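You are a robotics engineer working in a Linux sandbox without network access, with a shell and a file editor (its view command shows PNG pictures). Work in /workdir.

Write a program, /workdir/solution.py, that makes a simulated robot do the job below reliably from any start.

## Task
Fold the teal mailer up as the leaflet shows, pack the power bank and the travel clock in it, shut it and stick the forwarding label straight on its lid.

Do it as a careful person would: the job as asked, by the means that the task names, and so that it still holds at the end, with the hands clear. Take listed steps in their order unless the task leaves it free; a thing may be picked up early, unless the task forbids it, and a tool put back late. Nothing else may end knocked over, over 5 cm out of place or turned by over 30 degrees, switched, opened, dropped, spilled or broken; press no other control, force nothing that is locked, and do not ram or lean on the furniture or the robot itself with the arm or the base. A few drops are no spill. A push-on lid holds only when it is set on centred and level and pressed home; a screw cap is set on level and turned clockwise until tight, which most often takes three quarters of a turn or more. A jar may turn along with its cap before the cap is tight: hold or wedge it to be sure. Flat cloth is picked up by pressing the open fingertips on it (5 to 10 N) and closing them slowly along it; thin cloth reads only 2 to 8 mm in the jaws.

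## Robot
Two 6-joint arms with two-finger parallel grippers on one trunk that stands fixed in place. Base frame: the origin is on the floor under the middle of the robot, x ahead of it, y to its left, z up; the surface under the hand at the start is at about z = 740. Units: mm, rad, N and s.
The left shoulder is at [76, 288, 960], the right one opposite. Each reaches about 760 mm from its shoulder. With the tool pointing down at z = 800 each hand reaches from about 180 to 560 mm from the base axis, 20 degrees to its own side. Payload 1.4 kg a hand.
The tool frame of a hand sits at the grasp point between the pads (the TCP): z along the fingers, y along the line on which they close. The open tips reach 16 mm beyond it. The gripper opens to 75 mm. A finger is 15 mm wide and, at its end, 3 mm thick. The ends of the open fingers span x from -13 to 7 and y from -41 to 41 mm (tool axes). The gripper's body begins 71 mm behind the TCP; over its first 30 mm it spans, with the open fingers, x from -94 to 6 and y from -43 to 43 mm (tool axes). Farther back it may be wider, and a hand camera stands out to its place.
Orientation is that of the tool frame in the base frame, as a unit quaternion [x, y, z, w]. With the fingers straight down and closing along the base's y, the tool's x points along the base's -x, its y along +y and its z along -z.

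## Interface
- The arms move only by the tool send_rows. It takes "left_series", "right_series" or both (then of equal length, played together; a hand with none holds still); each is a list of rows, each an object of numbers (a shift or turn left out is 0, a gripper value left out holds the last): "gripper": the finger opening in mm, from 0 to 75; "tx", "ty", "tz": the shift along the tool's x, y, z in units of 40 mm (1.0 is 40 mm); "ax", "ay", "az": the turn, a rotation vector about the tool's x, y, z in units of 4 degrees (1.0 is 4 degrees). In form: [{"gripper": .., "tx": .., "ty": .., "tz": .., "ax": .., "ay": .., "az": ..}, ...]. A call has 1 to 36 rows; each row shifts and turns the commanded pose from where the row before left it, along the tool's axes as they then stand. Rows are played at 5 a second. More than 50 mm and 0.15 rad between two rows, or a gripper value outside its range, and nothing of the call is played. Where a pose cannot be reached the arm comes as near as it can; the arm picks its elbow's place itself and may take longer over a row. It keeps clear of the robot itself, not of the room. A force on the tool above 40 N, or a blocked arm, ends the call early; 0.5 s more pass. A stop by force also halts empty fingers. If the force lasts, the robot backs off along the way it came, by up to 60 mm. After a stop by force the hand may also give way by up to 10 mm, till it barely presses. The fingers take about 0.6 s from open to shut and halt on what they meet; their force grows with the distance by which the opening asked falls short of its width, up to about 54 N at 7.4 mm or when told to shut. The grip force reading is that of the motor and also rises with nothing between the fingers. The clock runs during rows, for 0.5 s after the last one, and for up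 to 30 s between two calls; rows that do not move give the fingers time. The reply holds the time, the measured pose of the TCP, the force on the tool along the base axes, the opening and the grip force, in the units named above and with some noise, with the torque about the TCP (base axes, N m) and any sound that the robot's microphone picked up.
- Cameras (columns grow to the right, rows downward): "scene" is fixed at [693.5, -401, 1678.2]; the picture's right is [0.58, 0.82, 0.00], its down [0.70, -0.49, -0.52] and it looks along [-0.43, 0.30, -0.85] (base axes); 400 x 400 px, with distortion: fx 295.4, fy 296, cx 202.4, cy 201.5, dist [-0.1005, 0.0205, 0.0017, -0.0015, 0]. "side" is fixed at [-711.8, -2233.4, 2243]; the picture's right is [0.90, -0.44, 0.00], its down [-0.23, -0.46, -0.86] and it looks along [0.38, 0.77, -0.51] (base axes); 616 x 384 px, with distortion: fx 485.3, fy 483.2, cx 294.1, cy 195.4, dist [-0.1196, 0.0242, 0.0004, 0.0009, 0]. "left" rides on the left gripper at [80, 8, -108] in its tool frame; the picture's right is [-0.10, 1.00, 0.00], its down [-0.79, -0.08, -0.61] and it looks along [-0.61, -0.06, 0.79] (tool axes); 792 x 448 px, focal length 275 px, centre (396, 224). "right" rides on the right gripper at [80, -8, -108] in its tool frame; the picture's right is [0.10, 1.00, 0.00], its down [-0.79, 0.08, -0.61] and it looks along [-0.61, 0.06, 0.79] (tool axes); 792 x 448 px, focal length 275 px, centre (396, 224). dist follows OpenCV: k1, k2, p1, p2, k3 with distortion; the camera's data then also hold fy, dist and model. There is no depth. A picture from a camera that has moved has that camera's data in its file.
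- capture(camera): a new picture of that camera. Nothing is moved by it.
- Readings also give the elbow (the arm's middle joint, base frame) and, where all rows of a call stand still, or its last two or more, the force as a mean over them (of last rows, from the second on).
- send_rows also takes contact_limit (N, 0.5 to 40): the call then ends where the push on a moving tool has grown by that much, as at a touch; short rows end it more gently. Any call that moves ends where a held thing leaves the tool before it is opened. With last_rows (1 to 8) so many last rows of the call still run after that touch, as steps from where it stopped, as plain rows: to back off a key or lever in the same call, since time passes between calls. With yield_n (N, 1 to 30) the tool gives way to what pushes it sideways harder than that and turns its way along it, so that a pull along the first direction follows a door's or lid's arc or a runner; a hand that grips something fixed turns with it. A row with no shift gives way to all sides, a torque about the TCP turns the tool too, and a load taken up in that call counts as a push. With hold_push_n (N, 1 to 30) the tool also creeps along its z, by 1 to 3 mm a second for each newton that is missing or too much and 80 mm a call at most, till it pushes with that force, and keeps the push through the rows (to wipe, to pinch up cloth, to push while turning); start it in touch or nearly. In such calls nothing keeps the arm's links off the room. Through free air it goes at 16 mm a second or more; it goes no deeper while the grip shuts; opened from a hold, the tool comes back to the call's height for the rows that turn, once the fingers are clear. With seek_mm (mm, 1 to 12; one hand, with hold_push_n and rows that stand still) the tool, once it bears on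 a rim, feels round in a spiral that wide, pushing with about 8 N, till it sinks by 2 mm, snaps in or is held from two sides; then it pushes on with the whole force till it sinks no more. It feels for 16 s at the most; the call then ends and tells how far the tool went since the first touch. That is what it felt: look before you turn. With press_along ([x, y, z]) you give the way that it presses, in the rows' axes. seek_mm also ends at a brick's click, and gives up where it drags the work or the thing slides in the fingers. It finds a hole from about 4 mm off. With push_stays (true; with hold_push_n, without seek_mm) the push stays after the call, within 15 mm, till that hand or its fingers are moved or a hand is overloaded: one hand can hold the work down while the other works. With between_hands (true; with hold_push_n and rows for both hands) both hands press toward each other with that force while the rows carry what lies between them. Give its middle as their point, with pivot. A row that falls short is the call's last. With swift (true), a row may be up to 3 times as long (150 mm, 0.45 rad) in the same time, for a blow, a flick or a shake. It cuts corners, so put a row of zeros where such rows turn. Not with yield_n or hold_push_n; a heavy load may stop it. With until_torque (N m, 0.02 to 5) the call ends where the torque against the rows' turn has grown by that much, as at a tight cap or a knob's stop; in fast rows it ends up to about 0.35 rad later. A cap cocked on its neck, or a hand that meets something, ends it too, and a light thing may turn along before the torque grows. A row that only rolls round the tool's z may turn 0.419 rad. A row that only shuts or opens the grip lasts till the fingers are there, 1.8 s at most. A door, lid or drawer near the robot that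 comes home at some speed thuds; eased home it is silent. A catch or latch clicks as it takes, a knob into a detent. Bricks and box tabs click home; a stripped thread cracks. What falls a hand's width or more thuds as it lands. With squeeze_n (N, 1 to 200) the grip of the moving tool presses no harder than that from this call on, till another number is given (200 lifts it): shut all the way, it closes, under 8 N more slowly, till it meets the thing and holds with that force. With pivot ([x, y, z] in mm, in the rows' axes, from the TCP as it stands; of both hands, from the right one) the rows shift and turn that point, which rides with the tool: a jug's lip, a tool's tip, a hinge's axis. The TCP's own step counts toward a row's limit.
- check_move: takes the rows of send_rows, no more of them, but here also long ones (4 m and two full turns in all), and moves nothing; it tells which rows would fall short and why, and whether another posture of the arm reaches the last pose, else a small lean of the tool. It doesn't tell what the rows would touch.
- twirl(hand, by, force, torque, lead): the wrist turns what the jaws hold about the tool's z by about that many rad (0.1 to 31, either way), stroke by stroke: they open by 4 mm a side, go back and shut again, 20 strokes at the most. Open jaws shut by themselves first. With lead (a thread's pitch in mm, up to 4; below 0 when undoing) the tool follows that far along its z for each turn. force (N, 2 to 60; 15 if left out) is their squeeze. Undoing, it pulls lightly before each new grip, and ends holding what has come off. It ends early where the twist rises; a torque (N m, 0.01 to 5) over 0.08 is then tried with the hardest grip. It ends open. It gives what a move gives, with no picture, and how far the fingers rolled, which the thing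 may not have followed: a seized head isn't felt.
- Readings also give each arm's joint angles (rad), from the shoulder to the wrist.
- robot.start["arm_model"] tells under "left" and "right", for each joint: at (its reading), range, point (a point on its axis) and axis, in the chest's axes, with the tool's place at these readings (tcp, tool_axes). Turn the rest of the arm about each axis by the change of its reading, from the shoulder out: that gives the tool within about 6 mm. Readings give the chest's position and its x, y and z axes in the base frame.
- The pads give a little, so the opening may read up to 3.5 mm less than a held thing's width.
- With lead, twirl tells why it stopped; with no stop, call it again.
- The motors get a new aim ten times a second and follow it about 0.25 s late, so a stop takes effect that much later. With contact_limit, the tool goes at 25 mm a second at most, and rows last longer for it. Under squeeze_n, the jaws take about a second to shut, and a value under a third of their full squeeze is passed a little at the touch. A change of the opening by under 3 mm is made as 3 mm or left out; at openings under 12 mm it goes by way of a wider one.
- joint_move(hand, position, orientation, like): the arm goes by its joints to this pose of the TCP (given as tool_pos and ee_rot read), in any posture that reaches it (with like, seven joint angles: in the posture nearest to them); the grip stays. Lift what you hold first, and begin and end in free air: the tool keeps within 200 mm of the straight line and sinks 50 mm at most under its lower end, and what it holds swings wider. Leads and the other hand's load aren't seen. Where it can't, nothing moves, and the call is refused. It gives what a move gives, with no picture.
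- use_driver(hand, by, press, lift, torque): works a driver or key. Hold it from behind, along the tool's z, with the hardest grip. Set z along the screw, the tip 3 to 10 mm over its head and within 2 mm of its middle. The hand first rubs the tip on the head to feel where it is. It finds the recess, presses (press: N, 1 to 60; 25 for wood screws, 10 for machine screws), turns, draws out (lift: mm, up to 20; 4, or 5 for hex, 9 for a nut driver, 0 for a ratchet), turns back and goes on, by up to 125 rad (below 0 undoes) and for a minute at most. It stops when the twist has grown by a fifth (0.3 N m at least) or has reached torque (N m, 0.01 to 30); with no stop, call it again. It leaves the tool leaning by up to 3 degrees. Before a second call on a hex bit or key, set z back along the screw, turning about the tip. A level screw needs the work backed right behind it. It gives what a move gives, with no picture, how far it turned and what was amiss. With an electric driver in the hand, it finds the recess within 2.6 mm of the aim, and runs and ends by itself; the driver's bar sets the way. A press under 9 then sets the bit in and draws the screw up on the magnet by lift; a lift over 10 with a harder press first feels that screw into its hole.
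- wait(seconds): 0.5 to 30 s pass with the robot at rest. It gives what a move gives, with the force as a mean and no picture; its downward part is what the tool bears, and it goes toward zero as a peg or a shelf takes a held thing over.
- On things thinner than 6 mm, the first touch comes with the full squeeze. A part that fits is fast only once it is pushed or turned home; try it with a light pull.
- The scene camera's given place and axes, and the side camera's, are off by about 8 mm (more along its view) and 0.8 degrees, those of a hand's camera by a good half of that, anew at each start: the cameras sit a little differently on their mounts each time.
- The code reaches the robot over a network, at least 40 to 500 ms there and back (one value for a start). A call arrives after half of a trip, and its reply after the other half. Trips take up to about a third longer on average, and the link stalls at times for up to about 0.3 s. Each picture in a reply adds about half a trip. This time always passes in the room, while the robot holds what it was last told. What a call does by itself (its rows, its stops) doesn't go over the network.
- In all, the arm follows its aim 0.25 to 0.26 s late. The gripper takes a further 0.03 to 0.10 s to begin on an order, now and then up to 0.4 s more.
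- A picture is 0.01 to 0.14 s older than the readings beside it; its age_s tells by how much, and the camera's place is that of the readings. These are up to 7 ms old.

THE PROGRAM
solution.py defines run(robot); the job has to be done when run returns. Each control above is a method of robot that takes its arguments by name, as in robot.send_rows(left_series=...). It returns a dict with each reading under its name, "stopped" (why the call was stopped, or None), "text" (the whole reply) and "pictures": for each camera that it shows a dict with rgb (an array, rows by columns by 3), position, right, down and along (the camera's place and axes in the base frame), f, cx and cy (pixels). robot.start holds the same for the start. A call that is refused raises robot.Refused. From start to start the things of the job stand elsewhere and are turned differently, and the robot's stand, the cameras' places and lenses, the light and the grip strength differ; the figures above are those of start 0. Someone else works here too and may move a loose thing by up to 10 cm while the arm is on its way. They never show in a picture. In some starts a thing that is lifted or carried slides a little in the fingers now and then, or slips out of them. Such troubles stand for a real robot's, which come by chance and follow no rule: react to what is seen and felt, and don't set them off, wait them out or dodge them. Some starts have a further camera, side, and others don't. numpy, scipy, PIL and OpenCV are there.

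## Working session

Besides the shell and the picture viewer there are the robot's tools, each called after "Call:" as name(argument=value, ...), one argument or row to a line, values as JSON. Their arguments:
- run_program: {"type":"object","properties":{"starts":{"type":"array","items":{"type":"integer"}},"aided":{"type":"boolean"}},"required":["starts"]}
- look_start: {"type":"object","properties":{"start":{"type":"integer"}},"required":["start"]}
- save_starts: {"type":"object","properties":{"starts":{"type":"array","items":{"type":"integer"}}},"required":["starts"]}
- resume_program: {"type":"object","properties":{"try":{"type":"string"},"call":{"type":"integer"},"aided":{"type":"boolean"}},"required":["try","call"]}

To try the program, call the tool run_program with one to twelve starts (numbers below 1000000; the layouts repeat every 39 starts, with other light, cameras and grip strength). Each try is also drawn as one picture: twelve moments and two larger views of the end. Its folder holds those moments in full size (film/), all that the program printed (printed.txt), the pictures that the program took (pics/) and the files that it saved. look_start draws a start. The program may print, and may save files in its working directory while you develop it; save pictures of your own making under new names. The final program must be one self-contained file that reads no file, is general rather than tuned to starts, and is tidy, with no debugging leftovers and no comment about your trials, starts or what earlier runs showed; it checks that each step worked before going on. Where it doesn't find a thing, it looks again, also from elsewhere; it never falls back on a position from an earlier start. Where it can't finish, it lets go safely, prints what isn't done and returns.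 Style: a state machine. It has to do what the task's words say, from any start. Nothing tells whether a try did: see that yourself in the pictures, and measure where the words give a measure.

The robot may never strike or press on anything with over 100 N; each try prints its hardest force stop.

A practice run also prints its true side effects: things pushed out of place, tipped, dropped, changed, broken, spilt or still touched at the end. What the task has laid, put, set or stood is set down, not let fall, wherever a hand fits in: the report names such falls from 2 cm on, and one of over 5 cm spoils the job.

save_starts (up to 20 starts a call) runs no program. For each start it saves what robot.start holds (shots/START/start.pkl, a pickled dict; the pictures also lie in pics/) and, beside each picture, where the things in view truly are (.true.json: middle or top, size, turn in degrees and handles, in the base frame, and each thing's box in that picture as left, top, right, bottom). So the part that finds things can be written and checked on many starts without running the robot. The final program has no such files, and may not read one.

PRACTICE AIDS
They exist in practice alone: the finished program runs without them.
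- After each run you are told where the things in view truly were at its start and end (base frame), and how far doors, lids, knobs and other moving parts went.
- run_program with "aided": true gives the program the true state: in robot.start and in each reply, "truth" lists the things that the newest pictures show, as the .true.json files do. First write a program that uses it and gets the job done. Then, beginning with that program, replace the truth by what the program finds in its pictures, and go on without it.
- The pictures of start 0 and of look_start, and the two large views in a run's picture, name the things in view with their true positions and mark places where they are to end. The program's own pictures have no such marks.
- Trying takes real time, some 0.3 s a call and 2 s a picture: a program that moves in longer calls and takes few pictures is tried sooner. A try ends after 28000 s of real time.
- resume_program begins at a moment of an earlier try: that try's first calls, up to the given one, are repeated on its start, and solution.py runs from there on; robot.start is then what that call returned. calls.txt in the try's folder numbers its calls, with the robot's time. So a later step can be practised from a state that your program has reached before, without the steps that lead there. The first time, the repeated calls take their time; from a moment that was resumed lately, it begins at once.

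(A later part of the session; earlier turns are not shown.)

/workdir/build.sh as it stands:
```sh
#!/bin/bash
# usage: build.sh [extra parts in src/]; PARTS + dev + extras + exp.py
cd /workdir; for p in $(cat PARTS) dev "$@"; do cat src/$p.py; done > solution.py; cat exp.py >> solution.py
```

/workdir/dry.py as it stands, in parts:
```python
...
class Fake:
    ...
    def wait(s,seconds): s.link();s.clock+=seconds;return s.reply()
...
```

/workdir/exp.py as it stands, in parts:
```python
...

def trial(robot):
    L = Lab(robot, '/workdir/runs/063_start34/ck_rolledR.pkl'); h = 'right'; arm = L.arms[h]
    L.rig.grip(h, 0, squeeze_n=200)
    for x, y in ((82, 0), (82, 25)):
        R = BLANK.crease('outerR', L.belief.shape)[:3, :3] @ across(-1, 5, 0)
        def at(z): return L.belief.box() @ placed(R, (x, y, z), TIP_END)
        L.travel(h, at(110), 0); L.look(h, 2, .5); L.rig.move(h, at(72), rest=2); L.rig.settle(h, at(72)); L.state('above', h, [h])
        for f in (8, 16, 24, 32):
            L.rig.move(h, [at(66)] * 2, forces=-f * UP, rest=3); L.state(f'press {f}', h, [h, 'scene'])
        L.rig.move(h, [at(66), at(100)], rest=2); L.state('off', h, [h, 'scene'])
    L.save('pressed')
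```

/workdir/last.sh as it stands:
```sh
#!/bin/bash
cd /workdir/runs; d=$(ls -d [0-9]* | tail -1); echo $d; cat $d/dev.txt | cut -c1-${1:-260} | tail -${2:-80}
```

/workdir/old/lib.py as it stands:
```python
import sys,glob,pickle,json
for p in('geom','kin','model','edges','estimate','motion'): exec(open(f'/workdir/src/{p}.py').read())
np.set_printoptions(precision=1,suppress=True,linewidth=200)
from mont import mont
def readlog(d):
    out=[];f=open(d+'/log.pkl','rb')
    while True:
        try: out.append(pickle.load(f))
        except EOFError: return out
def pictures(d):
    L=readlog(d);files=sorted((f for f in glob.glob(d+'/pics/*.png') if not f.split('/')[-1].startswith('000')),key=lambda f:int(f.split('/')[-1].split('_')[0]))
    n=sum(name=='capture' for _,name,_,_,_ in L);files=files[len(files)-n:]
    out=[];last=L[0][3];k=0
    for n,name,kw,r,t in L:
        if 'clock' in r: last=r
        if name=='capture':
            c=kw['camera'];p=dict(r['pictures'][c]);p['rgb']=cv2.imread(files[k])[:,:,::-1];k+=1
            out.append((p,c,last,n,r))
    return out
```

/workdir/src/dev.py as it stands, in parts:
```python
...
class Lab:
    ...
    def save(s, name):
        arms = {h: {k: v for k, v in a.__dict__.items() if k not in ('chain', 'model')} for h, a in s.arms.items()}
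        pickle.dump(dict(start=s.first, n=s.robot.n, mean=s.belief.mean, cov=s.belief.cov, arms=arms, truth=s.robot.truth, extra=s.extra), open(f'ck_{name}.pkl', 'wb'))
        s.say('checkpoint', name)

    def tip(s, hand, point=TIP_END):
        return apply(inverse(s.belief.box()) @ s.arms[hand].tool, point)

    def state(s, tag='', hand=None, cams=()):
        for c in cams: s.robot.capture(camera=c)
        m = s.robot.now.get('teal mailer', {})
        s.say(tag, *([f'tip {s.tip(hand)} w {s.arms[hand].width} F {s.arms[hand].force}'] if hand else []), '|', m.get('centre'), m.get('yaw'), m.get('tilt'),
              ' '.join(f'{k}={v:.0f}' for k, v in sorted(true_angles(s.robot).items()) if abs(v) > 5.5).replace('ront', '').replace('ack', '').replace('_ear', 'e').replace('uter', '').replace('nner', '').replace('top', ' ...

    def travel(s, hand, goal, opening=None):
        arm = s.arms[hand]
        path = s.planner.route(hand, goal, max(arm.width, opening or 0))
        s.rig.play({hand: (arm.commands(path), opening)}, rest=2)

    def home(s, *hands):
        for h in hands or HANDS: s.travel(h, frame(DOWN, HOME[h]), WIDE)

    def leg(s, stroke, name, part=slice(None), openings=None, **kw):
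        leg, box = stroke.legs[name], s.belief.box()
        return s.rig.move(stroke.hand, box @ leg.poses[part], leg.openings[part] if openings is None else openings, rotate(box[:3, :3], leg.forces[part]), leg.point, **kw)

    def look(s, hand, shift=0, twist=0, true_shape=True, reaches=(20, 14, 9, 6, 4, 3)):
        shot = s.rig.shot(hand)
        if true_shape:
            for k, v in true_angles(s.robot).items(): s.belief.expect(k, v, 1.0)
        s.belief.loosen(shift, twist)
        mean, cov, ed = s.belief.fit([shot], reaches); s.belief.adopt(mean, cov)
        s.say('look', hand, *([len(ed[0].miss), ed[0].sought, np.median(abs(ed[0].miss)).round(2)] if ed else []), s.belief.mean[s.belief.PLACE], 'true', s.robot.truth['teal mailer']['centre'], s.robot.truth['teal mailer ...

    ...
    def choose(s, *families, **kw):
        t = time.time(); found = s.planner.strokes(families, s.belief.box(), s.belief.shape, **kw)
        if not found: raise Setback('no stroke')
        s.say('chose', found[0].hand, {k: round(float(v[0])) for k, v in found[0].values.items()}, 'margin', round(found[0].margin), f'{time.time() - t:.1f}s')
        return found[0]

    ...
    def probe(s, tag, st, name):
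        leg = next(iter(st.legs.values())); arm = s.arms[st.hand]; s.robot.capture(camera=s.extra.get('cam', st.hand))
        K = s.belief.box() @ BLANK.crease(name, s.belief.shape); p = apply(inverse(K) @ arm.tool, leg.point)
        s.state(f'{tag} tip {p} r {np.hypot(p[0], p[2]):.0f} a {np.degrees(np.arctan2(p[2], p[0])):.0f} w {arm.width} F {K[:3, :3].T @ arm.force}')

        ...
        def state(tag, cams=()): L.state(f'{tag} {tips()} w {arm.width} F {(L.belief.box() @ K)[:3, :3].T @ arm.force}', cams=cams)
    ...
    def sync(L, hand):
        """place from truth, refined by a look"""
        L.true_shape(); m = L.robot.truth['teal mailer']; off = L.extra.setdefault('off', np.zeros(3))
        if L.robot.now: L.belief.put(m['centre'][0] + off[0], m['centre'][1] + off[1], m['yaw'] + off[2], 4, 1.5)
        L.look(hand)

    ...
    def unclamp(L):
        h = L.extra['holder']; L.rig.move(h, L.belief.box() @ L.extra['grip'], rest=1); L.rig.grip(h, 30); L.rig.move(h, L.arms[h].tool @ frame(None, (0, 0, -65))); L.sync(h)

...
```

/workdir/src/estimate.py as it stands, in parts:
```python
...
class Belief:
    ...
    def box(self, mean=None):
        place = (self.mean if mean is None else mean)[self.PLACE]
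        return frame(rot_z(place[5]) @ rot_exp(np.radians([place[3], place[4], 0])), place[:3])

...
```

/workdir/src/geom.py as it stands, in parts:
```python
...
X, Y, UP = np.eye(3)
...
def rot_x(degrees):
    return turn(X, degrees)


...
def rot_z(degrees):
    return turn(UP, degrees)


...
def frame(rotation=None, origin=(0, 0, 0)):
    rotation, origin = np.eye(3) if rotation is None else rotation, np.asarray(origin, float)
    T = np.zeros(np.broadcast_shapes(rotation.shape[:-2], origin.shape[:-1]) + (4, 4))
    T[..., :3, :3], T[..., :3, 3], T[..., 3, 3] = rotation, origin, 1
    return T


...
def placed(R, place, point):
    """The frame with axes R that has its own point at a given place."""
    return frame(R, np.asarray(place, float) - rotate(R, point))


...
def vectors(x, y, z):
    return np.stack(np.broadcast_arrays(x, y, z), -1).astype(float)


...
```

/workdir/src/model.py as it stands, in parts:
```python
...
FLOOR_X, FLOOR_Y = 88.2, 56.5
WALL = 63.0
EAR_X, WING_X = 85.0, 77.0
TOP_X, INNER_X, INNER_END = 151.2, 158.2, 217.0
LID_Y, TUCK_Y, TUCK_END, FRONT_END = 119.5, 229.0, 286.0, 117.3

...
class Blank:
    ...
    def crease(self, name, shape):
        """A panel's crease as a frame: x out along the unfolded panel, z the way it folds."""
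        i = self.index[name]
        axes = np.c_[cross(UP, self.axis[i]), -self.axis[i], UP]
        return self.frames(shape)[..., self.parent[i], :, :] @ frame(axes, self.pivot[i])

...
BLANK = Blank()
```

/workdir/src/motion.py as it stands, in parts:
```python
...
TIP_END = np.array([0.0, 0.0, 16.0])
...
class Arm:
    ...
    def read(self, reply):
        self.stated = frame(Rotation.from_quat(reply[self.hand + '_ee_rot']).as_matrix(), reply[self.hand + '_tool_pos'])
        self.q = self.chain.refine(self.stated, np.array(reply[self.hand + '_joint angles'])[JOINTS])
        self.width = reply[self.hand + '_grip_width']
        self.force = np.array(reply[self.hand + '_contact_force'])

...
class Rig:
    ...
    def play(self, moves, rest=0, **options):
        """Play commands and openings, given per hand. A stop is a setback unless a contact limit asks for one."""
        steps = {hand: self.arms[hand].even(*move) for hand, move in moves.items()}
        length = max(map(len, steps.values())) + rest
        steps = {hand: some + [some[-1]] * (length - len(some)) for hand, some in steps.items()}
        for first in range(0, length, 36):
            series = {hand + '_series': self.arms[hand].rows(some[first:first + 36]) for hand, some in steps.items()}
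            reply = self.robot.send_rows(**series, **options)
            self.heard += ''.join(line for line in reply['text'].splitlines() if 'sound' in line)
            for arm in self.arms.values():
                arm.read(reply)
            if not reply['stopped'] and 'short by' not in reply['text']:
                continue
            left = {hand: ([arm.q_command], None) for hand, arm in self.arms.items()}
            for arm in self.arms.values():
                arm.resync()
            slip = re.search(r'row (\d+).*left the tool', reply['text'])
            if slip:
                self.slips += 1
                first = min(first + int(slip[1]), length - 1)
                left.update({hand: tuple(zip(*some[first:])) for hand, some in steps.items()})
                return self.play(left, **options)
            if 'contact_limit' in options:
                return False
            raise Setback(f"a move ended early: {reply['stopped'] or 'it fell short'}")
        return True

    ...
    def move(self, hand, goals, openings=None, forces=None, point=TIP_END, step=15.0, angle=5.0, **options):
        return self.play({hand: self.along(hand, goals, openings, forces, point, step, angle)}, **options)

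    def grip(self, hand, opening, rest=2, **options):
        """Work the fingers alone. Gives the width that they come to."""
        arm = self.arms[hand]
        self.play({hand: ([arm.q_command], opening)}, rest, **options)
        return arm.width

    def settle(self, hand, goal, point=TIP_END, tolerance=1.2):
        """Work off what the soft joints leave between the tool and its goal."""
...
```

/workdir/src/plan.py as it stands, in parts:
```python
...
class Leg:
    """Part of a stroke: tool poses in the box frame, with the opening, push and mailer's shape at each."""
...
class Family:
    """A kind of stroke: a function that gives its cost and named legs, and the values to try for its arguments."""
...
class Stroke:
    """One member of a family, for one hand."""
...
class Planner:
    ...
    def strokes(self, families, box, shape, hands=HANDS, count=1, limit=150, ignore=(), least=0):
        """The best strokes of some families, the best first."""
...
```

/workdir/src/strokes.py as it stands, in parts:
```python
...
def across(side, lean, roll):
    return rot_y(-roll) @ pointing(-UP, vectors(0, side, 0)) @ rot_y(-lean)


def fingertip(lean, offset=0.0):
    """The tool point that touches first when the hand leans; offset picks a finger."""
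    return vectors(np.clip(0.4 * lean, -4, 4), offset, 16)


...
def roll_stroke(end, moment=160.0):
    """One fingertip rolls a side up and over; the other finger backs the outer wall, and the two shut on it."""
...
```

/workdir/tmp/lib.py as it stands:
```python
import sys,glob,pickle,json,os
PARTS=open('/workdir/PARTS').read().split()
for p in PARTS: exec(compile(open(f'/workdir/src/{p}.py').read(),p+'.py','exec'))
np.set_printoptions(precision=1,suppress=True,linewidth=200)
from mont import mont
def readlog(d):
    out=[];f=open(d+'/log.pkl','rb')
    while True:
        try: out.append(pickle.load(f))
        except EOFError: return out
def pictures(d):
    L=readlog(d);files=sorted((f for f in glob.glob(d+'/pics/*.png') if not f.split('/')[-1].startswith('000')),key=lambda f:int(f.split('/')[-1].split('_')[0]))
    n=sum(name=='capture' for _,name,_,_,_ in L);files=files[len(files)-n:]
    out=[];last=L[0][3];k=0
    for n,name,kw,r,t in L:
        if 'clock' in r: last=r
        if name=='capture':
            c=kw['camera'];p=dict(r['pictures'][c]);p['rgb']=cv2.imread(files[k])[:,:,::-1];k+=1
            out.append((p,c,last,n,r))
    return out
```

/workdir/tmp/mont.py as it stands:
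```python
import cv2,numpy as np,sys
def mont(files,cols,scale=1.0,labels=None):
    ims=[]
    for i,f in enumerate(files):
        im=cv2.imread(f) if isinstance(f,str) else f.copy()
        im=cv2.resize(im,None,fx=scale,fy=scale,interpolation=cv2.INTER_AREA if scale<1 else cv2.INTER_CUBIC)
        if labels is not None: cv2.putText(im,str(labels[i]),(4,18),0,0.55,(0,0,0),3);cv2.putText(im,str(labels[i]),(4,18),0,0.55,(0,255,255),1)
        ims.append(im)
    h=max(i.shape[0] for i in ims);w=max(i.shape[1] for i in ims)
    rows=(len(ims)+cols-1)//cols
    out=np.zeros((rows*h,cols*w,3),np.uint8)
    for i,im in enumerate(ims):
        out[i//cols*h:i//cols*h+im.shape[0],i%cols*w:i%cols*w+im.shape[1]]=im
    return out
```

View /workdir/runs/064_start34/film.png

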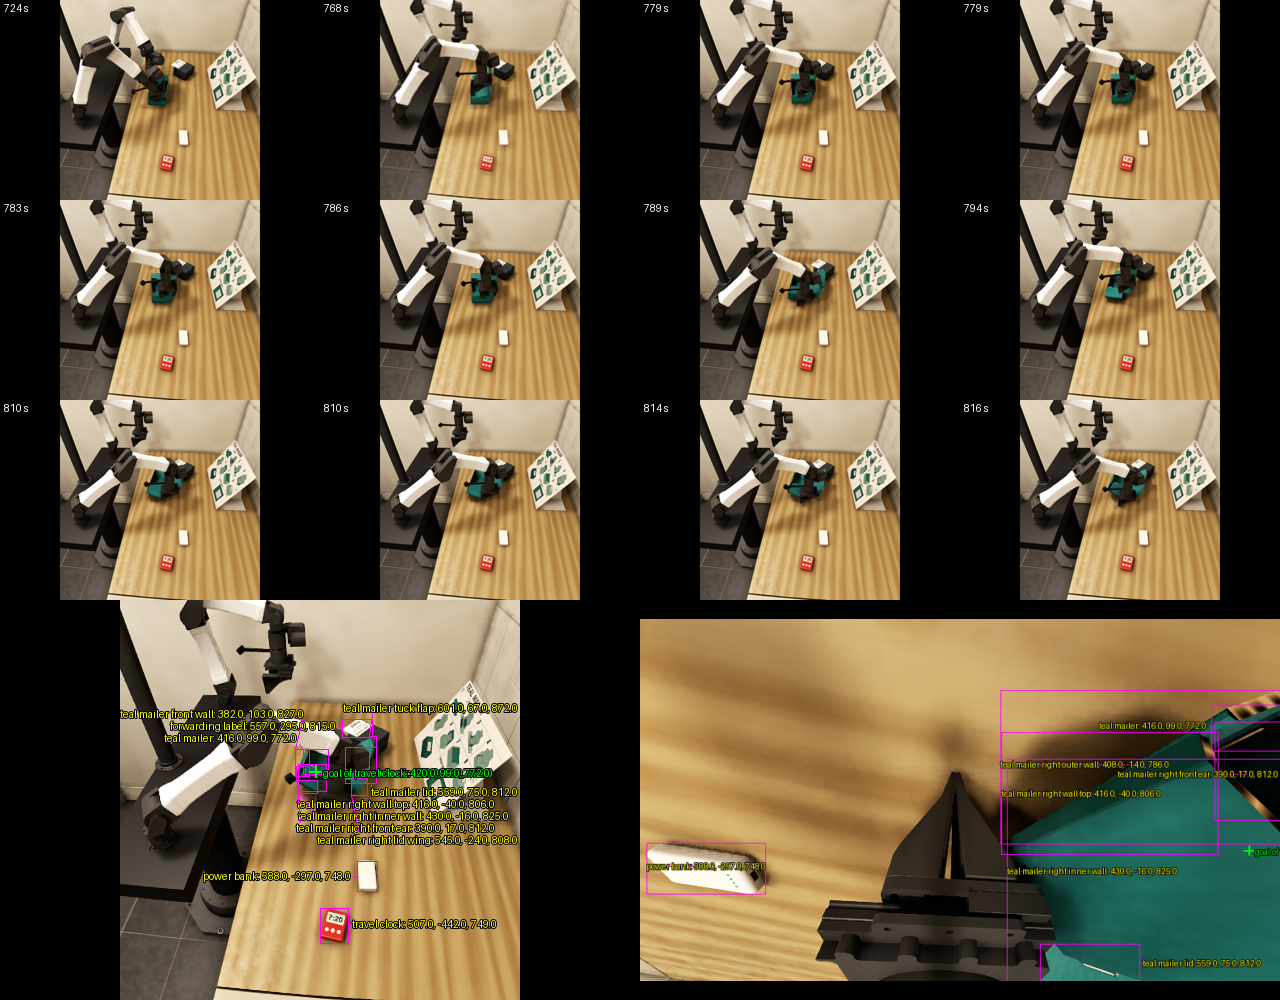

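```bash
cd /workdir; python3 - <<'E'
s=open('exp.py').read()
s=s[:s.index('def trial')]+'''def trial(robot):
    L = Lab(robot, '/workdir/runs/063_start34/ck_pinched.pkl'); name = 'outerR'; h = 'right'; arm = L.arms[h]
    fam = Family(roll_stroke('R'), **{k: list(v) for k, v in L.extra['roll'].items()}); w = Stroke(fam, 0, 'right', L.belief.shape)
    T = arm.tool
    L.rig.grip(h, 0, squeeze_n=14, rest=3); L.probe('eased', w, name)
    for f in (8, 16, 24, 30):
        L.rig.move(h, [frame(None, -3 * UP) @ T] * 2, forces=-f * UP, rest=3); L.probe(f'down {f}', w, name)
    L.rig.move(h, [arm.tool] * 2, rest=3); L.probe('rest', w, name)
    L.rig.grip(w.hand, 30, squeeze_n=200); L.probe('open', w, name); L.leg(w, 'leave'); L.look(w.hand, 2, .5); L.state('rolled'); L.home(w.hand)
    L.unclamp(); L.home('left'); L.sync('left'); L.state('free'); L.save('rolledR')
'''
open('exp.py','w').write(s)
E
./build.sh; python3 dry.py 34
```

```text
dry done, clock 31
```

Call:
resume_program(
  try="063_start34",
  call=362,
  aided=true,
)

```text
start 34: the program ran to its end; ended at 776 s after 25 calls; force stops 0; side effects: none; picture: runs/065_start34/film.png
truly, at the start (base frame, mm): teal mailer middle [417.0, -26.0, 741.0], turned -120.0 degrees; power bank middle [588.0, -297.0, 748.0], turned -177.0 degrees; teal mailer inside top [420.0, -28.0, 743.0], turned -120.0 degrees; travel clock middle [507.0, -442.0, 749.0], turned -10.0 degrees; forwarding label middle [557.0, 295.0, 815.0], turned -127.0 degrees; teal mailer right inner wall middle [323.0, -190.0, 741.0], turned to 0.0 degrees (shut 90.0, open 0.0); teal mailer right wall top middle [340.0, -161.0, 741.0], turned to -0.0 degrees (shut 90.0, open 0.0); teal mailer right outer wall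 middle [357.0, -130.0, 741.0], turned to -0.0 degrees (shut 90.0, open 0.0); teal mailer right front ear middle [287.0, -78.0, 741.0], turned to -0.0 degrees (shut 90.0, open 0.0); teal mailer front wall middle [341.0, 17.0, 741.0], turned to 0.0 degrees (shut 90.0, open 0.0); teal mailer right back ear middle [437.0, -165.0, 741.0], turned to -0.0 degrees (shut 90.0, open 0.0); teal mailer left front ear middle [396.0, 112.0, 741.0], turned to -0.0 degrees (shut 90.0, open 0.0); teal mailer left outer wall middle [477.0, 78.0, 741.0], turned to -0.0 degrees (shut 90.0, open 0.0); teal mailer back wall middle [493.0, -70.0, 741.0], turned to -0.0 degrees (shut 90.0, open 0.0); teal mailer right lid wing middle [519.0, -200.0, 741.0], turned to 0.0 degrees (shut 90.0, open 0.0); teal mailer left wall top middle [494.0, 108.0, 741.0], turned to -0.0 degrees (shut 90.0, open 0.0)
truly, at the end (base frame, mm): teal mailer middle [427.0, 18.0, 741.0], turned -91.0 degrees; power bank middle [588.0, -297.0, 748.0], turned -177.0 degrees; teal mailer inside top [431.0, 18.0, 743.0], turned -91.0 degrees; travel clock middle [507.0, -442.0, 749.0], turned -10.0 degrees; forwarding label middle [557.0, 295.0, 815.0], turned -127.0 degrees; teal mailer left inner wall middle [431.0, 207.0, 743.0], turned to 0.4 degrees (shut 90.0, open 0.0); teal mailer left wall top middle [430.0, 173.0, 742.0], turned to 0.7 degrees (shut 90.0, open 0.0); teal mailer left front ear middle [397.0, 103.0, 772.0], turned to 92.8 degrees (shut 90.0, open 0.0); teal mailer left lid wing middle [492.0, 117.0, 860.0], turned to 0.7 degrees (shut 90.0, open 0.0); teal mailer left outer wall middle [429.0, 138.0, 742.0], turned to 0.7 degrees (shut 90.0, open 0.0); teal mailer right wall top middle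 [425.0, -67.0, 805.0], turned to 76.4 degrees (shut 90.0, open 0.0); teal mailer right lid wing middle [488.0, -83.0, 860.0], turned to 1.3 degrees (shut 90.0, open 0.0); teal mailer left back ear middle [462.0, 106.0, 773.0], turned to 81.6 degrees (shut 90.0, open 0.0); teal mailer right outer wall middle [425.0, -70.0, 773.0], turned to 89.7 degrees (shut 90.0, open 0.0); teal mailer right inner wall middle [425.0, -63.0, 775.0], turned to 102.8 degrees (shut 90.0, open 0.0); teal mailer front wall middle [370.0, 20.0, 773.0], turned to 89.0 degrees (shut 90.0, open 0.0)
truly, parts that move: teal mailer right inner wall turns from 90 (shut) to 0 (open) degrees: 0 at the start, 0 to 110.5 on the way, 102.8 at the end; teal mailer right wall top turns from 90 (shut) to 0 (open) degrees: -0 at the start, -0 to 98.1 on the way, 76.4 at the end; teal mailer right outer wall turns from 90 (shut) to 0 (open) degrees: -0 at the start, -0 to 90 on the way, 89.7 at the end; teal mailer right front ear turns from 90 (shut) to 0 (open) degrees: -0 at the start, -0 to 92.4 on the way, 89.5 at the end; teal mailer front wall turns from 90 (shut) to 0 (open) degrees: 0 at the start, 0 to 89.2 on the way, 89 at the end; teal mailer right back ear turns from 90 (shut) to 0 (open) degrees: -0 at the start, -0 to 89.6 on the way, 89.5 at the end; teal mailer left front ear turns from 90 (shut) to 0 (open) degrees: -0 at the start, -0 to 92.8 on the way, 92.8 at the end; teal mailer left outer wall turns from 90 (shut) to 0 (open) degrees: -0 at the start, -0 to 0.7 on the way, 0.7 at the end
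```

```bash
cd /workdir; ./last.sh 220 30
```

```text
065_start34
364 eased tip [-2.3  0.9 16.1] r 16 a 98 w 8.6 F [-2.5  2.6  0.8] | [427.0, 19.0, 742.0] -91.0 0 b=86 beL=82 beR=90 f=89 feL=93 feR=90 iR=110 oR=90 tR=70
366 down 8 tip [-1.4  1.  15.1] r 15 a 95 w 8.6 F [-1.5 -0.5 14.9] | [427.0, 19.0, 741.0] -91.0 0 b=86 beL=82 beR=90 f=89 feL=93 feR=90 iR=110 oR=90 tR=70
368 down 16 tip [-3.6 -1.4 13.5] r 14 a 105 w 8.6 F [ 1.9 -3.2 23.4] | [427.0, 19.0, 741.0] -91.0 0 b=86 beL=82 beR=90 f=89 feL=93 feR=90 iR=110 oR=90 tR=70
370 down 24 tip [-1.1 -5.9  6.7] r 7 a 99 w 8.6 F [ 1.6 -4.  30.3] | [427.0, 19.0, 741.0] -91.0 0 b=86 beL=82 beR=90 f=89 feL=93 feR=90 iR=110 oR=90 tR=70
372 down 30 tip [-0.6 -6.7  6. ] r 6 a 95 w 8.6 F [ 0.4 -2.8 30.9] | [427.0, 19.0, 741.0] -91.0 0 b=86 beL=82 beR=90 f=89 feL=93 feR=90 iR=108 oR=90 tR=72
374 rest tip [-3.2  1.3 16. ] r 16 a 101 w 8.6 F [ 3.3 -1.5  4.6] | [427.0, 19.0, 741.0] -91.0 0 b=86 beL=82 beR=90 f=89 feL=93 feR=90 iR=107 oR=90 tR=73
376 open tip [-5.1 -4.1 11.8] r 13 a 113 w 29.8 F [ 2.6 -2.5  1.8] | [427.0, 18.0, 742.0] -91.0 0 b=86 beL=82 beR=90 f=89 feL=93 feR=90 iR=104 oR=90 tR=75
378 look right 225 364 0.44 [424.4  21.  741.4  -0.    0.  -91.3] true [427.0, 18.0, 742.0] -91.0
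378 rolled | [427.0, 18.0, 742.0] -91.0 0 b=86 beL=82 beR=90 f=89 feL=93 feR=90 iR=103 oR=90 tR=76
384 look left 193 259 0.35 [424.   18.  741.4   0.    0.  -91. ] true [427.0, 18.0, 741.0] -91.0
387 look left 338 476 0.33 [423.1  20.1 741.4  -0.    0.  -91.2] true [427.0, 18.0, 741.0] -91.0
387 free | [427.0, 18.0, 741.0] -91.0 0 beL=82 feL=93 feR=90 iR=103 oR=90 tR=76
387 checkpoint rolledR
```

```bash
cd /workdir; cat >> src/strokes.py <<'E'


def seat_stroke(end, push=20.0):
    """The shut fingertips press a rolled side's ridge, so that its tabs go home."""
    def build(shape, side, lean, along):
        def leg(heights, press=0.0):
            poses = BLANK.crease('outer' + end, shape) @ placed(across(side, lean, 0), vectors(-6, along, heights), fingertip(lean))
            return Leg(poses, 0.0, shape, fingertip(lean), ('outer' + end, 'top' + end, 'inner' + end, 'front_ear' + end, 'back_ear' + end), press)
        return 0.05 * np.abs(lean - 20) + 0.05 * np.abs(along), {
            'near': leg(np.array([115, 74])), 'press': leg(np.array([66, 65, 64]), push * np.array([0.3, 0.7, 1]))}
    return build
E
python3 - <<'E'
s=open('exp.py').read()
s=s[:s.index('def trial')]+'''def trial(robot):
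    L = Lab(robot, '/workdir/runs/065_start34/ck_rolledR.pkl'); name = 'outerR'
    for _ in range(2): L.robot.wait(seconds=20); L.state('waited', cams=['left'])
    w = L.choose(Family(seat_stroke('R'), side=(1, -1), lean=(10, 20, 30, 40), along=(0, -15, 15))); h = w.hand
    near = w.legs['near']; L.travel(h, L.belief.box() @ near.poses[0], 0); L.look(h, 2, .5); L.leg(w, 'near', part=slice(1, 2), rest=2); L.rig.settle(h, L.belief.box() @ near.poses[1], near.point); L.probe('near', w, name)
    for i in range(3): L.leg(w, 'press', part=slice(i, i + 1), step=3, rest=3); L.probe('press', w, name)
    L.robot.wait(seconds=5); L.probe('dwell', w, name)
    L.rig.move(h, L.belief.box() @ near.poses[::-1], rest=1); L.probe('off', w, name); L.home(h); L.sync(h); L.state('free')
    L.save('pressed')
'''
open('exp.py','w').write(s)
E
./build.sh; python3 dry.py 34
```

```text
391 chose left {'side': -1, 'lean': 30, 'along': 0} margin 19 0.0s
dry done, clock 76
```

Call:
resume_program(
  try="065_start34",
  call=387,
  aided=true,
)

```text
start 34: the program ran to its end; ended at 867 s after 24 calls; force stops 0; side effects: none; picture: runs/066_start34/film.png
truly, at the start (base frame, mm): teal mailer middle [417.0, -26.0, 741.0], turned -120.0 degrees; power bank middle [588.0, -297.0, 748.0], turned -177.0 degrees; teal mailer inside top [420.0, -28.0, 743.0], turned -120.0 degrees; travel clock middle [507.0, -442.0, 749.0], turned -10.0 degrees; forwarding label middle [557.0, 295.0, 815.0], turned -127.0 degrees; teal mailer right inner wall middle [323.0, -190.0, 741.0], turned to 0.0 degrees (shut 90.0, open 0.0); teal mailer right wall top middle [340.0, -161.0, 741.0], turned to -0.0 degrees (shut 90.0, open 0.0); teal mailer right outer wall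 middle [357.0, -130.0, 741.0], turned to -0.0 degrees (shut 90.0, open 0.0); teal mailer right front ear middle [287.0, -78.0, 741.0], turned to -0.0 degrees (shut 90.0, open 0.0); teal mailer front wall middle [341.0, 17.0, 741.0], turned to 0.0 degrees (shut 90.0, open 0.0); teal mailer right back ear middle [437.0, -165.0, 741.0], turned to -0.0 degrees (shut 90.0, open 0.0); teal mailer left front ear middle [396.0, 112.0, 741.0], turned to -0.0 degrees (shut 90.0, open 0.0); teal mailer left outer wall middle [477.0, 78.0, 741.0], turned to -0.0 degrees (shut 90.0, open 0.0); teal mailer back wall middle [493.0, -70.0, 741.0], turned to -0.0 degrees (shut 90.0, open 0.0); teal mailer right lid wing middle [519.0, -200.0, 741.0], turned to 0.0 degrees (shut 90.0, open 0.0); teal mailer left wall top middle [494.0, 108.0, 741.0], turned to -0.0 degrees (shut 90.0, open 0.0)
truly, at the end (base frame, mm): teal mailer middle [424.0, 17.0, 741.0], turned -92.0 degrees; power bank middle [588.0, -297.0, 748.0], turned -177.0 degrees; teal mailer inside top [428.0, 17.0, 743.0], turned -92.0 degrees; travel clock middle [507.0, -442.0, 749.0], turned -10.0 degrees; forwarding label middle [557.0, 295.0, 815.0], turned -127.0 degrees; teal mailer left inner wall middle [430.0, 206.0, 743.0], turned to 0.3 degrees (shut 90.0, open 0.0); teal mailer left wall top middle [429.0, 172.0, 742.0], turned to 0.6 degrees (shut 90.0, open 0.0); teal mailer left front ear middle [394.0, 102.0, 773.0], turned to 92.7 degrees (shut 90.0, open 0.0); teal mailer left lid wing middle [491.0, 115.0, 860.0], turned to 0.7 degrees (shut 90.0, open 0.0); teal mailer left outer wall middle [428.0, 137.0, 742.0], turned to 0.3 degrees (shut 90.0, open 0.0); teal mailer right wall top middle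 [421.0, -68.0, 805.0], turned to 77.3 degrees (shut 90.0, open 0.0); teal mailer right lid wing middle [484.0, -85.0, 860.0], turned to 1.3 degrees (shut 90.0, open 0.0); teal mailer left back ear middle [461.0, 104.0, 773.0], turned to 81.5 degrees (shut 90.0, open 0.0); teal mailer right outer wall middle [421.0, -71.0, 773.0], turned to 89.7 degrees (shut 90.0, open 0.0); teal mailer right inner wall middle [421.0, -64.0, 775.0], turned to 101.9 degrees (shut 90.0, open 0.0); teal mailer front wall middle [366.0, 19.0, 773.0], turned to 87.4 degrees (shut 90.0, open 0.0)
truly, parts that move: teal mailer right inner wall turns from 90 (shut) to 0 (open) degrees: 0 at the start, 0 to 110.5 on the way, 101.9 at the end; teal mailer right wall top turns from 90 (shut) to 0 (open) degrees: -0 at the start, -0 to 77.3 on the way, 77.3 at the end; teal mailer right outer wall turns from 90 (shut) to 0 (open) degrees: -0 at the start, -0 to 90 on the way, 89.7 at the end; teal mailer right front ear turns from 90 (shut) to 0 (open) degrees: -0 at the start, -0 to 89.6 on the way, 89.5 at the end; teal mailer front wall turns from 90 (shut) to 0 (open) degrees: 0 at the start, 0 to 89.1 on the way, 87.4 at the end; teal mailer right back ear turns from 90 (shut) to 0 (open) degrees: -0 at the start, -0 to 89.6 on the way, 89.5 at the end; teal mailer left front ear turns from 90 (shut) to 0 (open) degrees: -0 at the start, -0 to 92.8 on the way, 92.7 at the end; teal mailer left outer wall turns from 90 (shut) to 0 (open) degrees: -0 at the start, -0 to 0.7 on the way, 0.3 at the end
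```

```bash
cd /workdir; ./last.sh 220 30
```

```text
066_start34
389 waited | [427.0, 18.0, 741.0] -91.0 0 beL=82 f=89 feL=93 feR=90 iR=103 oR=90 tR=76
391 waited | [427.0, 18.0, 741.0] -91.0 0 beL=82 f=89 feL=93 feR=90 iR=103 oR=90 tR=76
391 chose left {'side': -1, 'lean': 30, 'along': 0} margin 19 0.0s
393 look left 152 248 0.44 [425.5  18.7 741.4  -0.    0.  -91.1] true [427.0, 18.0, 741.0] -91.0
398 near tip [-5.9 -1.  72.8] r 73 a 95 w 0.0 F [ 0.  -0.4 -0.4] | [427.0, 18.0, 741.0] -91.0 0 b=86 beL=82 f=89 feL=93 feR=90 iR=103 oR=90 tR=76
400 press tip [-22.8 -15.8  35.9] r 42 a 122 w 0.0 F [-2.6 -0.9  2.1] | [427.0, 18.0, 741.0] -91.0 0 b=86 beL=82 f=89 feL=93 feR=90 iR=103 oR=90 tR=76
402 press tip [-39.  -33.7   1.9] r 39 a 177 w 0.0 F [ 0.1 -0.9 -1.3] | [424.0, 17.0, 741.0] -92.0 0 b=86 beL=82 f=88 feL=93 feR=90 iR=102 oR=90 tR=77
404 press tip [-38.3 -34.2   0.9] r 38 a 179 w 0.0 F [-1.1 -2.2  5.1] | [424.0, 17.0, 741.0] -92.0 0 b=86 beL=82 f=87 feL=93 feR=90 iR=102 oR=90 tR=77
406 dwell tip [-38.3 -34.2   0.9] r 38 a 179 w 0.0 F [-1.1 -2.2  5.1] | [424.0, 17.0, 741.0] -92.0 0 b=86 beL=82 f=87 feL=93 feR=90 iR=102 oR=90 tR=77
408 off tip [ -7.1  -0.3 106.3] r 107 a 94 w 0.0 F [ 0.6 -0.5 -2.8] | [424.0, 17.0, 741.0] -92.0 0 b=86 f=87 feL=93 feR=90 iR=102 oR=90 tR=77
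411 look left 334 469 0.3 [420.3  18.6 741.4  -0.    0.  -92. ] true [424.0, 17.0, 741.0] -92.0
411 free | [424.0, 17.0, 741.0] -92.0 0 beL=82 feL=93 feR=90 iR=102 oR=90 tR=77
411 checkpoint pressed
```

```bash
cd /workdir; python3 - <<'E'
s=open('src/strokes.py').read()
s=s[:s.index('def seat_stroke')]+'''def seat_stroke(end, push=20.0):
    """The fingertips press across a rolled side's ridge, so that its tabs go home."""
    def build(shape, facing, tilt, along):
        R = rot_x(tilt) @ rot_z(facing) @ across(1, 0, 0)

        def leg(heights, press=0.0):
            poses = placed(R, vectors(SIGN[end] * (FLOOR_X - 5), along, heights), TIP_END)
            return Leg(poses, 0.0, shape, TIP_END, [name + end for name in ('outer', 'top', 'inner', 'front_ear', 'back_ear')], press)
        return 0.05 * np.abs(tilt) + 0.05 * np.abs(along), {
            'near': leg(np.array([115, 74])), 'press': leg(np.array([63, 63, 63, 63]), push * np.array([0, 0.3, 0.7, 1]))}
    return build
'''
open('src/strokes.py','w').write(s)
s=open('src/model.py').read()
s=s.replace("EAR_X, WING_X = 85.0, 77.0\n","EAR_X, WING_X = 85.0, 77.0\nSIGN = {'R': 1, 'L': -1}\n")
open('src/model.py','w').write(s)
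s=open('exp.py').read()
s=s.replace("    for _ in range(2): L.robot.wait(seconds=20); L.state('waited', cams=['left'])\n","")
s=s.replace("side=(1, -1), lean=(10, 20, 30, 40), along=(0, -15, 15)))","facing=(-90, -60, -120, 60, 90, 120), tilt=(0, 10, 20), along=(0, -15)))")
s=s.replace("for i in range(3): L.leg(w, 'press'","for i in range(4): L.leg(w, 'press'")
open('exp.py','w').write(s)
E
./build.sh; python3 dry.py 34
```

```text
387 chose right {'facing': -60, 'tilt': 10, 'along': 0} margin 33 0.0s
dry done, clock 37
```

Call:
resume_program(
  try="065_start34",
  call=387,
  aided=true,
)

```text
start 34: the program ran to its end; ended at 820 s after 22 calls; force stops 0; side effects: none; picture: runs/067_start34/film.png
truly, at the start (base frame, mm): teal mailer middle [417.0, -26.0, 741.0], turned -120.0 degrees; power bank middle [588.0, -297.0, 748.0], turned -177.0 degrees; teal mailer inside top [420.0, -28.0, 743.0], turned -120.0 degrees; travel clock middle [507.0, -442.0, 749.0], turned -10.0 degrees; forwarding label middle [557.0, 295.0, 815.0], turned -127.0 degrees; teal mailer right inner wall middle [323.0, -190.0, 741.0], turned to 0.0 degrees (shut 90.0, open 0.0); teal mailer right wall top middle [340.0, -161.0, 741.0], turned to -0.0 degrees (shut 90.0, open 0.0); teal mailer right outer wall middle [357.0, -130.0, 741.0], turned to -0.0 degrees (shut 90.0, open 0.0); teal mailer right front ear middle [287.0, -78.0, 741.0], turned to -0.0 degrees (shut 90.0, open 0.0); teal mailer front wall middle [341.0, 17.0, 741.0], turned to 0.0 degrees (shut 90.0, open 0.0); teal mailer right back ear middle [437.0, -165.0, 741.0], turned to -0.0 degrees (shut 90.0, open 0.0); teal mailer left front ear middle [396.0, 112.0, 741.0], turned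 to -0.0 degrees (shut 90.0, open 0.0); teal mailer left outer wall middle [477.0, 78.0, 741.0], turned to -0.0 degrees (shut 90.0, open 0.0); teal mailer back wall middle [493.0, -70.0, 741.0], turned to -0.0 degrees (shut 90.0, open 0.0); teal mailer right lid wing middle [519.0, -200.0, 741.0], turned to 0.0 degrees (shut 90.0, open 0.0); teal mailer left wall top middle [494.0, 108.0, 741.0], turned to -0.0 degrees (shut 90.0, open 0.0)
truly, at the end (base frame, mm): teal mailer middle [427.0, 18.0, 742.0], turned -91.0 degrees; power bank middle [588.0, -297.0, 748.0], turned -177.0 degrees; teal mailer inside top [431.0, 18.0, 743.0], turned -91.0 degrees; travel clock middle [507.0, -442.0, 749.0], turned -10.0 degrees; forwarding label middle [557.0, 295.0, 815.0], turned -127.0 degrees; teal mailer left inner wall middle [431.0, 207.0, 743.0], turned to 0.3 degrees (shut 90.0, open 0.0); teal mailer left wall top middle [430.0, 173.0, 742.0], turned to 0.7 degrees (shut 90.0, open 0.0); teal mailer left front ear middle [397.0, 103.0, 772.0], turned to 92.8 degrees (shut 90.0, open 0.0); teal mailer left lid wing middle [489.0, 117.0, 860.0], turned to 0.7 degrees (shut 90.0, open 0.0); teal mailer left outer wall middle [429.0, 138.0, 742.0], turned to 0.6 degrees (shut 90.0, open 0.0); teal mailer right wall top middle [426.0, -67.0, 804.0], turned to 94.9 degrees (shut 90.0, open 0.0); teal mailer right lid wing middle [485.0, -83.0, 860.0], turned to 1.3 degrees (shut 90.0, open 0.0); teal mailer left back ear middle [462.0, 106.0, 772.0], turned to 81.5 degrees (shut 90.0, open 0.0); teal mailer right outer wall middle [426.0, -70.0, 773.0], turned to 89.6 degrees (shut 90.0, open 0.0); teal mailer right inner wall middle [426.0, -64.0, 773.0], turned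 to 85.5 degrees (shut 90.0, open 0.0); teal mailer front wall middle [370.0, 19.0, 773.0], turned to 89.1 degrees (shut 90.0, open 0.0)
truly, parts that move: teal mailer right inner wall turns from 90 (shut) to 0 (open) degrees: 0 at the start, 0 to 102.8 on the way, 85.5 at the end; teal mailer right wall top turns from 90 (shut) to 0 (open) degrees: -0 at the start, -0 to 94.9 on the way, 94.9 at the end; teal mailer right outer wall turns from 90 (shut) to 0 (open) degrees: -0 at the start, -0 to 89.7 on the way, 89.6 at the end; teal mailer right front ear turns from 90 (shut) to 0 (open) degrees: -0 at the start, -0 to -0 on the way, -0 at the end; teal mailer front wall turns from 90 (shut) to 0 (open) degrees: 0 at the start, 0 to 89.1 on the way, 89.1 at the end; teal mailer right back ear turns from 90 (shut) to 0 (open) degrees: -0 at the start, -0 to 89.5 on the way, 89.5 at the end; teal mailer left front ear turns from 90 (shut) to 0 (open) degrees: -0 at the start, -0 to 92.8 on the way, 92.8 at the end; teal mailer left outer wall turns from 90 (shut) to 0 (open) degrees: -0 at the start, -0 to 0.7 on the way, 0.6 at the end
```

```bash
cd /workdir; ./last.sh 220 30
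```

```text
067_start34
387 chose right {'facing': -60, 'tilt': 10, 'along': 0} margin 33 0.0s
389 look right 241 298 0.39 [424.1  19.3 741.4  -0.    0.  -91.5] true [427.0, 18.0, 741.0] -91.0
394 near tip [-4.2 -1.3 71.3] r 71 a 93 w 0.0 F [-1.6  2.5 -0.8] | [427.0, 18.0, 741.0] -91.0 0 b=86 beL=82 beR=90 f=89 feL=93 iR=103 oR=90 tR=76
   !! 395 heard: click, click
396 press tip [-3.3 -2.  64.6] r 65 a 93 w 0.0 F [-1.8  0.3  4.3] | [427.0, 18.0, 741.0] -91.0 0 b=88 beL=82 beR=90 f=89 feL=93 iR=99 oR=90 tR=81
398 press tip [-4.1 -3.1 63.3] r 63 a 94 w 0.0 F [ 0.2 -0.6 10.5] | [427.0, 18.0, 741.0] -91.0 0 b=88 beL=82 beR=90 f=89 feL=93 iR=99 oR=90 tR=81
400 press tip [-4.8 -3.6 61.2] r 61 a 94 w 0.0 F [-2.5  0.7 16.8] | [427.0, 18.0, 742.0] -91.0 0 b=88 beL=82 beR=90 f=89 feL=93 iR=87 oR=90 tR=93
402 press tip [-4.7 -4.6 59.3] r 59 a 95 w 0.0 F [-0.1 -4.8 22.5] | [427.0, 18.0, 742.0] -91.0 0 b=88 beL=82 beR=90 f=89 feL=93 iR=86 oR=90 tR=95
404 dwell tip [-4.7 -4.6 59.3] r 59 a 95 w 0.0 F [-0.1 -4.8 22.5] | [427.0, 18.0, 742.0] -91.0 0 b=88 beL=82 beR=90 f=89 feL=93 iR=86 oR=90 tR=95
406 off tip [ -4.2   1.  111.1] r 111 a 92 w 0.0 F [-1.   0.7 -1.4] | [427.0, 18.0, 742.0] -91.0 0 b=88 beR=90 f=89 feL=93 iR=86 oR=90 tR=95
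409 look right 306 394 0.28 [423.5  20.9 741.4   0.    0.  -91.2] true [427.0, 18.0, 742.0] -91.0
409 free | [427.0, 18.0, 742.0] -91.0 0 beL=82 f=89 feL=93 iR=86 oR=90 tR=95
409 checkpoint pressed
```

```bash
cd /workdir
cd tmp; python3 -c "
from lib import *
for d in ('063','065'):
  for n,name,kw,r,t in readlog('/workdir/runs/'+d+'_start34')[1:16]:
    if name!='capture': print(n,kw.get('squeeze_n'),r['right_grip_width'],r['right_gripper_force'])
"; cd ..; sed -i "s/for line in reply\['text'\].splitlines() if 'sound' in line/for line in reply['text'].splitlines() if 'heard' in line/" src/motion.py
python3 - <<'E'
s=open('exp.py').read()
s=s[:s.index('def trial')]+'''def trial(robot):
    L = Lab(robot, '/workdir/runs/063_start34/ck_pinched.pkl'); name = 'outerR'; h = 'right'; arm = L.arms[h]
    fam = Family(roll_stroke('R'), **{k: list(v) for k, v in L.extra['roll'].items()}); w = Stroke(fam, 0, 'right', L.belief.shape)
    for f in (14, 8, 5, 3):
        L.rig.grip(h, 0, squeeze_n=f, rest=8); L.probe(f'eased {f}', w, name)
    L.rig.grip(w.hand, 30, squeeze_n=200); L.probe('open', w, name); L.leg(w, 'leave'); L.look(w.hand, 2, .5); L.state('rolled')
'''
open('exp.py','w').write(s)
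E
./build.sh; python3 dry.py 34
```

```text
355 None 27.7 1.4
356 None 16.2 12.1
357 None 16.0 11.5
359 30 8.6 33.9
361 200 8.6 34.1
363 200 29.6 0.0
365 None 29.6 0.1
367 None 75.0 0.1
368 None 75.0 0.1
369 None 75.0 0.1
363 14 8.6 34.0
365 None 8.6 33.7
367 None 8.6 33.2
369 None 8.6 33.5
371 None 8.6 34.5
373 None 8.6 33.4
375 200 29.8 0.1
377 None 29.8 0.0
dry done, clock 13
```

Call:
resume_program(
  try="063_start34",
  call=362,
  aided=true,
)

```text
start 34: the program ran to its end; ended at 756 s after 12 calls; force stops 0; side effects: parcel front is still touched; picture: runs/068_start34/film.png
truly, at the start (base frame, mm): teal mailer middle [417.0, -26.0, 741.0], turned -120.0 degrees; power bank middle [588.0, -297.0, 748.0], turned -177.0 degrees; teal mailer inside top [420.0, -28.0, 743.0], turned -120.0 degrees; travel clock middle [507.0, -442.0, 749.0], turned -10.0 degrees; forwarding label middle [557.0, 295.0, 815.0], turned -127.0 degrees; teal mailer right inner wall middle [323.0, -190.0, 741.0], turned to 0.0 degrees (shut 90.0, open 0.0); teal mailer right wall top middle [340.0, -161.0, 741.0], turned to -0.0 degrees (shut 90.0, open 0.0); teal mailer right outer wall middle [357.0, -130.0, 741.0], turned to -0.0 degrees (shut 90.0, open 0.0); teal mailer right front ear middle [287.0, -78.0, 741.0], turned to -0.0 degrees (shut 90.0, open 0.0); teal mailer front wall middle [341.0, 17.0, 741.0], turned to 0.0 degrees (shut 90.0, open 0.0); teal mailer right back ear middle [437.0, -165.0, 741.0], turned to -0.0 degrees (shut 90.0, open 0.0); teal mailer left front ear middle [396.0, 112.0, 741.0], turned to -0.0 degrees (shut 90.0, open 0.0); teal mailer left outer wall middle [477.0, 78.0, 741.0], turned to -0.0 degrees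 (shut 90.0, open 0.0); teal mailer back wall middle [493.0, -70.0, 741.0], turned to -0.0 degrees (shut 90.0, open 0.0); teal mailer right lid wing middle [519.0, -200.0, 741.0], turned to 0.0 degrees (shut 90.0, open 0.0); teal mailer left wall top middle [494.0, 108.0, 741.0], turned to -0.0 degrees (shut 90.0, open 0.0)
truly, at the end (base frame, mm): teal mailer middle [427.0, 18.0, 742.0], turned -91.0 degrees; power bank middle [588.0, -297.0, 748.0], turned -177.0 degrees; teal mailer inside top [431.0, 18.0, 743.0], turned -91.0 degrees; travel clock middle [507.0, -442.0, 749.0], turned -10.0 degrees; forwarding label middle [557.0, 295.0, 815.0], turned -127.0 degrees; teal mailer front wall middle [370.0, 19.0, 773.0], turned to 89.1 degrees (shut 90.0, open 0.0); teal mailer left front ear middle [397.0, 103.0, 772.0], turned to 92.8 degrees (shut 90.0, open 0.0); teal mailer right wall top middle [425.0, -67.0, 806.0], turned to 69.4 degrees (shut 90.0, open 0.0); teal mailer right front ear middle [393.0, -66.0, 772.0], turned to 89.5 degrees (shut 90.0, open 0.0); teal mailer right inner wall middle [425.0, -63.0, 776.0], turned to 109.2 degrees (shut 90.0, open 0.0); teal mailer right outer wall middle [425.0, -70.0, 773.0], turned to 89.9 degrees (shut 90.0, open 0.0); teal mailer right back ear middle [458.0, -68.0, 773.0], turned to 89.5 degrees (shut 90.0, open 0.0); teal mailer left back ear middle [462.0, 106.0, 773.0], turned to 81.6 degrees (shut 90.0, open 0.0); teal mailer right lid wing middle [488.0, -83.0, 860.0], turned to 1.4 degrees (shut 90.0, open 0.0); teal mailer left outer wall middle [429.0, 138.0, 742.0], turned to 0.7 degrees (shut 90.0, open 0.0); teal mailer back wall middle [485.0, 17.0, 773.0], turned to 86.2 degrees (shut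 90.0, open 0.0)
truly, parts that move: teal mailer right inner wall turns from 90 (shut) to 0 (open) degrees: 0 at the start, 0 to 110.5 on the way, 109.2 at the end; teal mailer right wall top turns from 90 (shut) to 0 (open) degrees: -0 at the start, -0 to 69.6 on the way, 69.4 at the end; teal mailer right outer wall turns from 90 (shut) to 0 (open) degrees: -0 at the start, -0 to 90 on the way, 89.9 at the end; teal mailer right front ear turns from 90 (shut) to 0 (open) degrees: -0 at the start, -0 to 89.6 on the way, 89.5 at the end; teal mailer front wall turns from 90 (shut) to 0 (open) degrees: 0 at the start, 0 to 89.1 on the way, 89.1 at the end; teal mailer right back ear turns from 90 (shut) to 0 (open) degrees: -0 at the start, -0 to 89.6 on the way, 89.5 at the end; teal mailer left front ear turns from 90 (shut) to 0 (open) degrees: -0 at the start, -0 to 92.8 on the way, 92.8 at the end; teal mailer left outer wall turns from 90 (shut) to 0 (open) degrees: -0 at the start, -0 to 0.7 on the way, 0.7 at the end
```

```bash
cd /workdir; ./last.sh 220 30; cd tmp; python3 -c "
from lib import *
for d in ('068',):
  for n,name,kw,r,t in readlog('/workdir/runs/'+d+'_start34')[1:16]:
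    if name!='capture': print(n,kw.get('squeeze_n'),r['right_grip_width'],r['right_gripper_force'])
"
```

```text
068_start34
364 eased 14 tip [-2.4  0.5 15.9] r 16 a 99 w 8.6 F [-2.1  2.5  0.1] | [427.0, 19.0, 742.0] -91.0 0 b=86 beL=82 beR=90 f=89 feL=93 feR=90 iR=110 oR=90 tR=70
366 eased 8 tip [-2.3  0.6 15.9] r 16 a 98 w 8.6 F [-3.8  3.2  0.3] | [427.0, 18.0, 742.0] -91.0 0 b=86 beL=82 beR=90 f=89 feL=93 feR=90 iR=110 oR=90 tR=70
368 eased 5 tip [-2.2  0.5 15.9] r 16 a 98 w 8.6 F [-2.9  2.8  1. ] | [427.0, 18.0, 742.0] -91.0 0 b=86 beL=82 beR=90 f=89 feL=93 feR=90 iR=110 oR=90 tR=70
370 eased 3 tip [-2.   0.4 15.9] r 16 a 97 w 8.6 F [-2.8  2.1  0.9] | [427.0, 18.0, 742.0] -91.0 0 b=86 beL=82 beR=90 f=89 feL=93 feR=90 iR=110 oR=90 tR=70
372 open tip [-1.6  0.6 16.2] r 16 a 96 w 29.6 F [-2.8  3.4 -1.4] | [427.0, 18.0, 742.0] -91.0 0 b=86 beL=82 beR=90 f=89 feL=93 feR=90 iR=109 oR=90 tR=69
374 look right 233 369 0.4 [425.1  20.5 741.4   0.    0.  -91.5] true [427.0, 18.0, 742.0] -91.0
374 rolled | [427.0, 18.0, 742.0] -91.0 0 b=86 beL=82 beR=90 f=89 feL=93 feR=90 iR=109 oR=90 tR=69
363 14 8.6 33.7
365 8 8.6 33.0
367 5 8.6 33.5
369 3 8.6 33.4
371 200 29.6 0.1
373 None 29.6 0.0
```

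```bash
cd /workdir
python3 - <<'E'
s=open('exp.py').read()
s=s[:s.index('def trial')]+'''def trial(robot):
    L = Lab(robot, '/workdir/runs/063_start34/ck_pinched.pkl'); name = 'outerR'; h = 'right'; arm = L.arms[h]
    fam = Family(roll_stroke('R'), **{k: list(v) for k, v in L.extra['roll'].items()}); w = Stroke(fam, 0, 'right', L.belief.shape)
    T = arm.tool
    for f in (7, 11):
        L.rig.grip(h, 20, rest=1); L.probe('open', w, name)
        L.rig.move(h, frame(None, 16 * UP) @ T, rest=1); L.rig.grip(h, 0, squeeze_n=f, rest=6); L.probe(f'shut {f} {L.robot.wait(seconds=.5)["right_gripper_force"]}', w, name)
        for push in (10, 16, 22):
            L.rig.move(h, [T] * 2, forces=-push * UP, step=3, rest=2); L.probe(f'down {push}', w, name)
            if L.tip(h)[2] < 14: break
        L.rig.move(h, [T] * 2, rest=1)
    L.rig.grip(w.hand, 30, squeeze_n=200); L.probe('open', w, name); L.leg(w, 'leave'); L.look(w.hand, 2, .5); L.state('rolled')
'''
open('exp.py','w').write(s)
E
./build.sh; python3 dry.py 34
```

```text
dry done, clock 22
```

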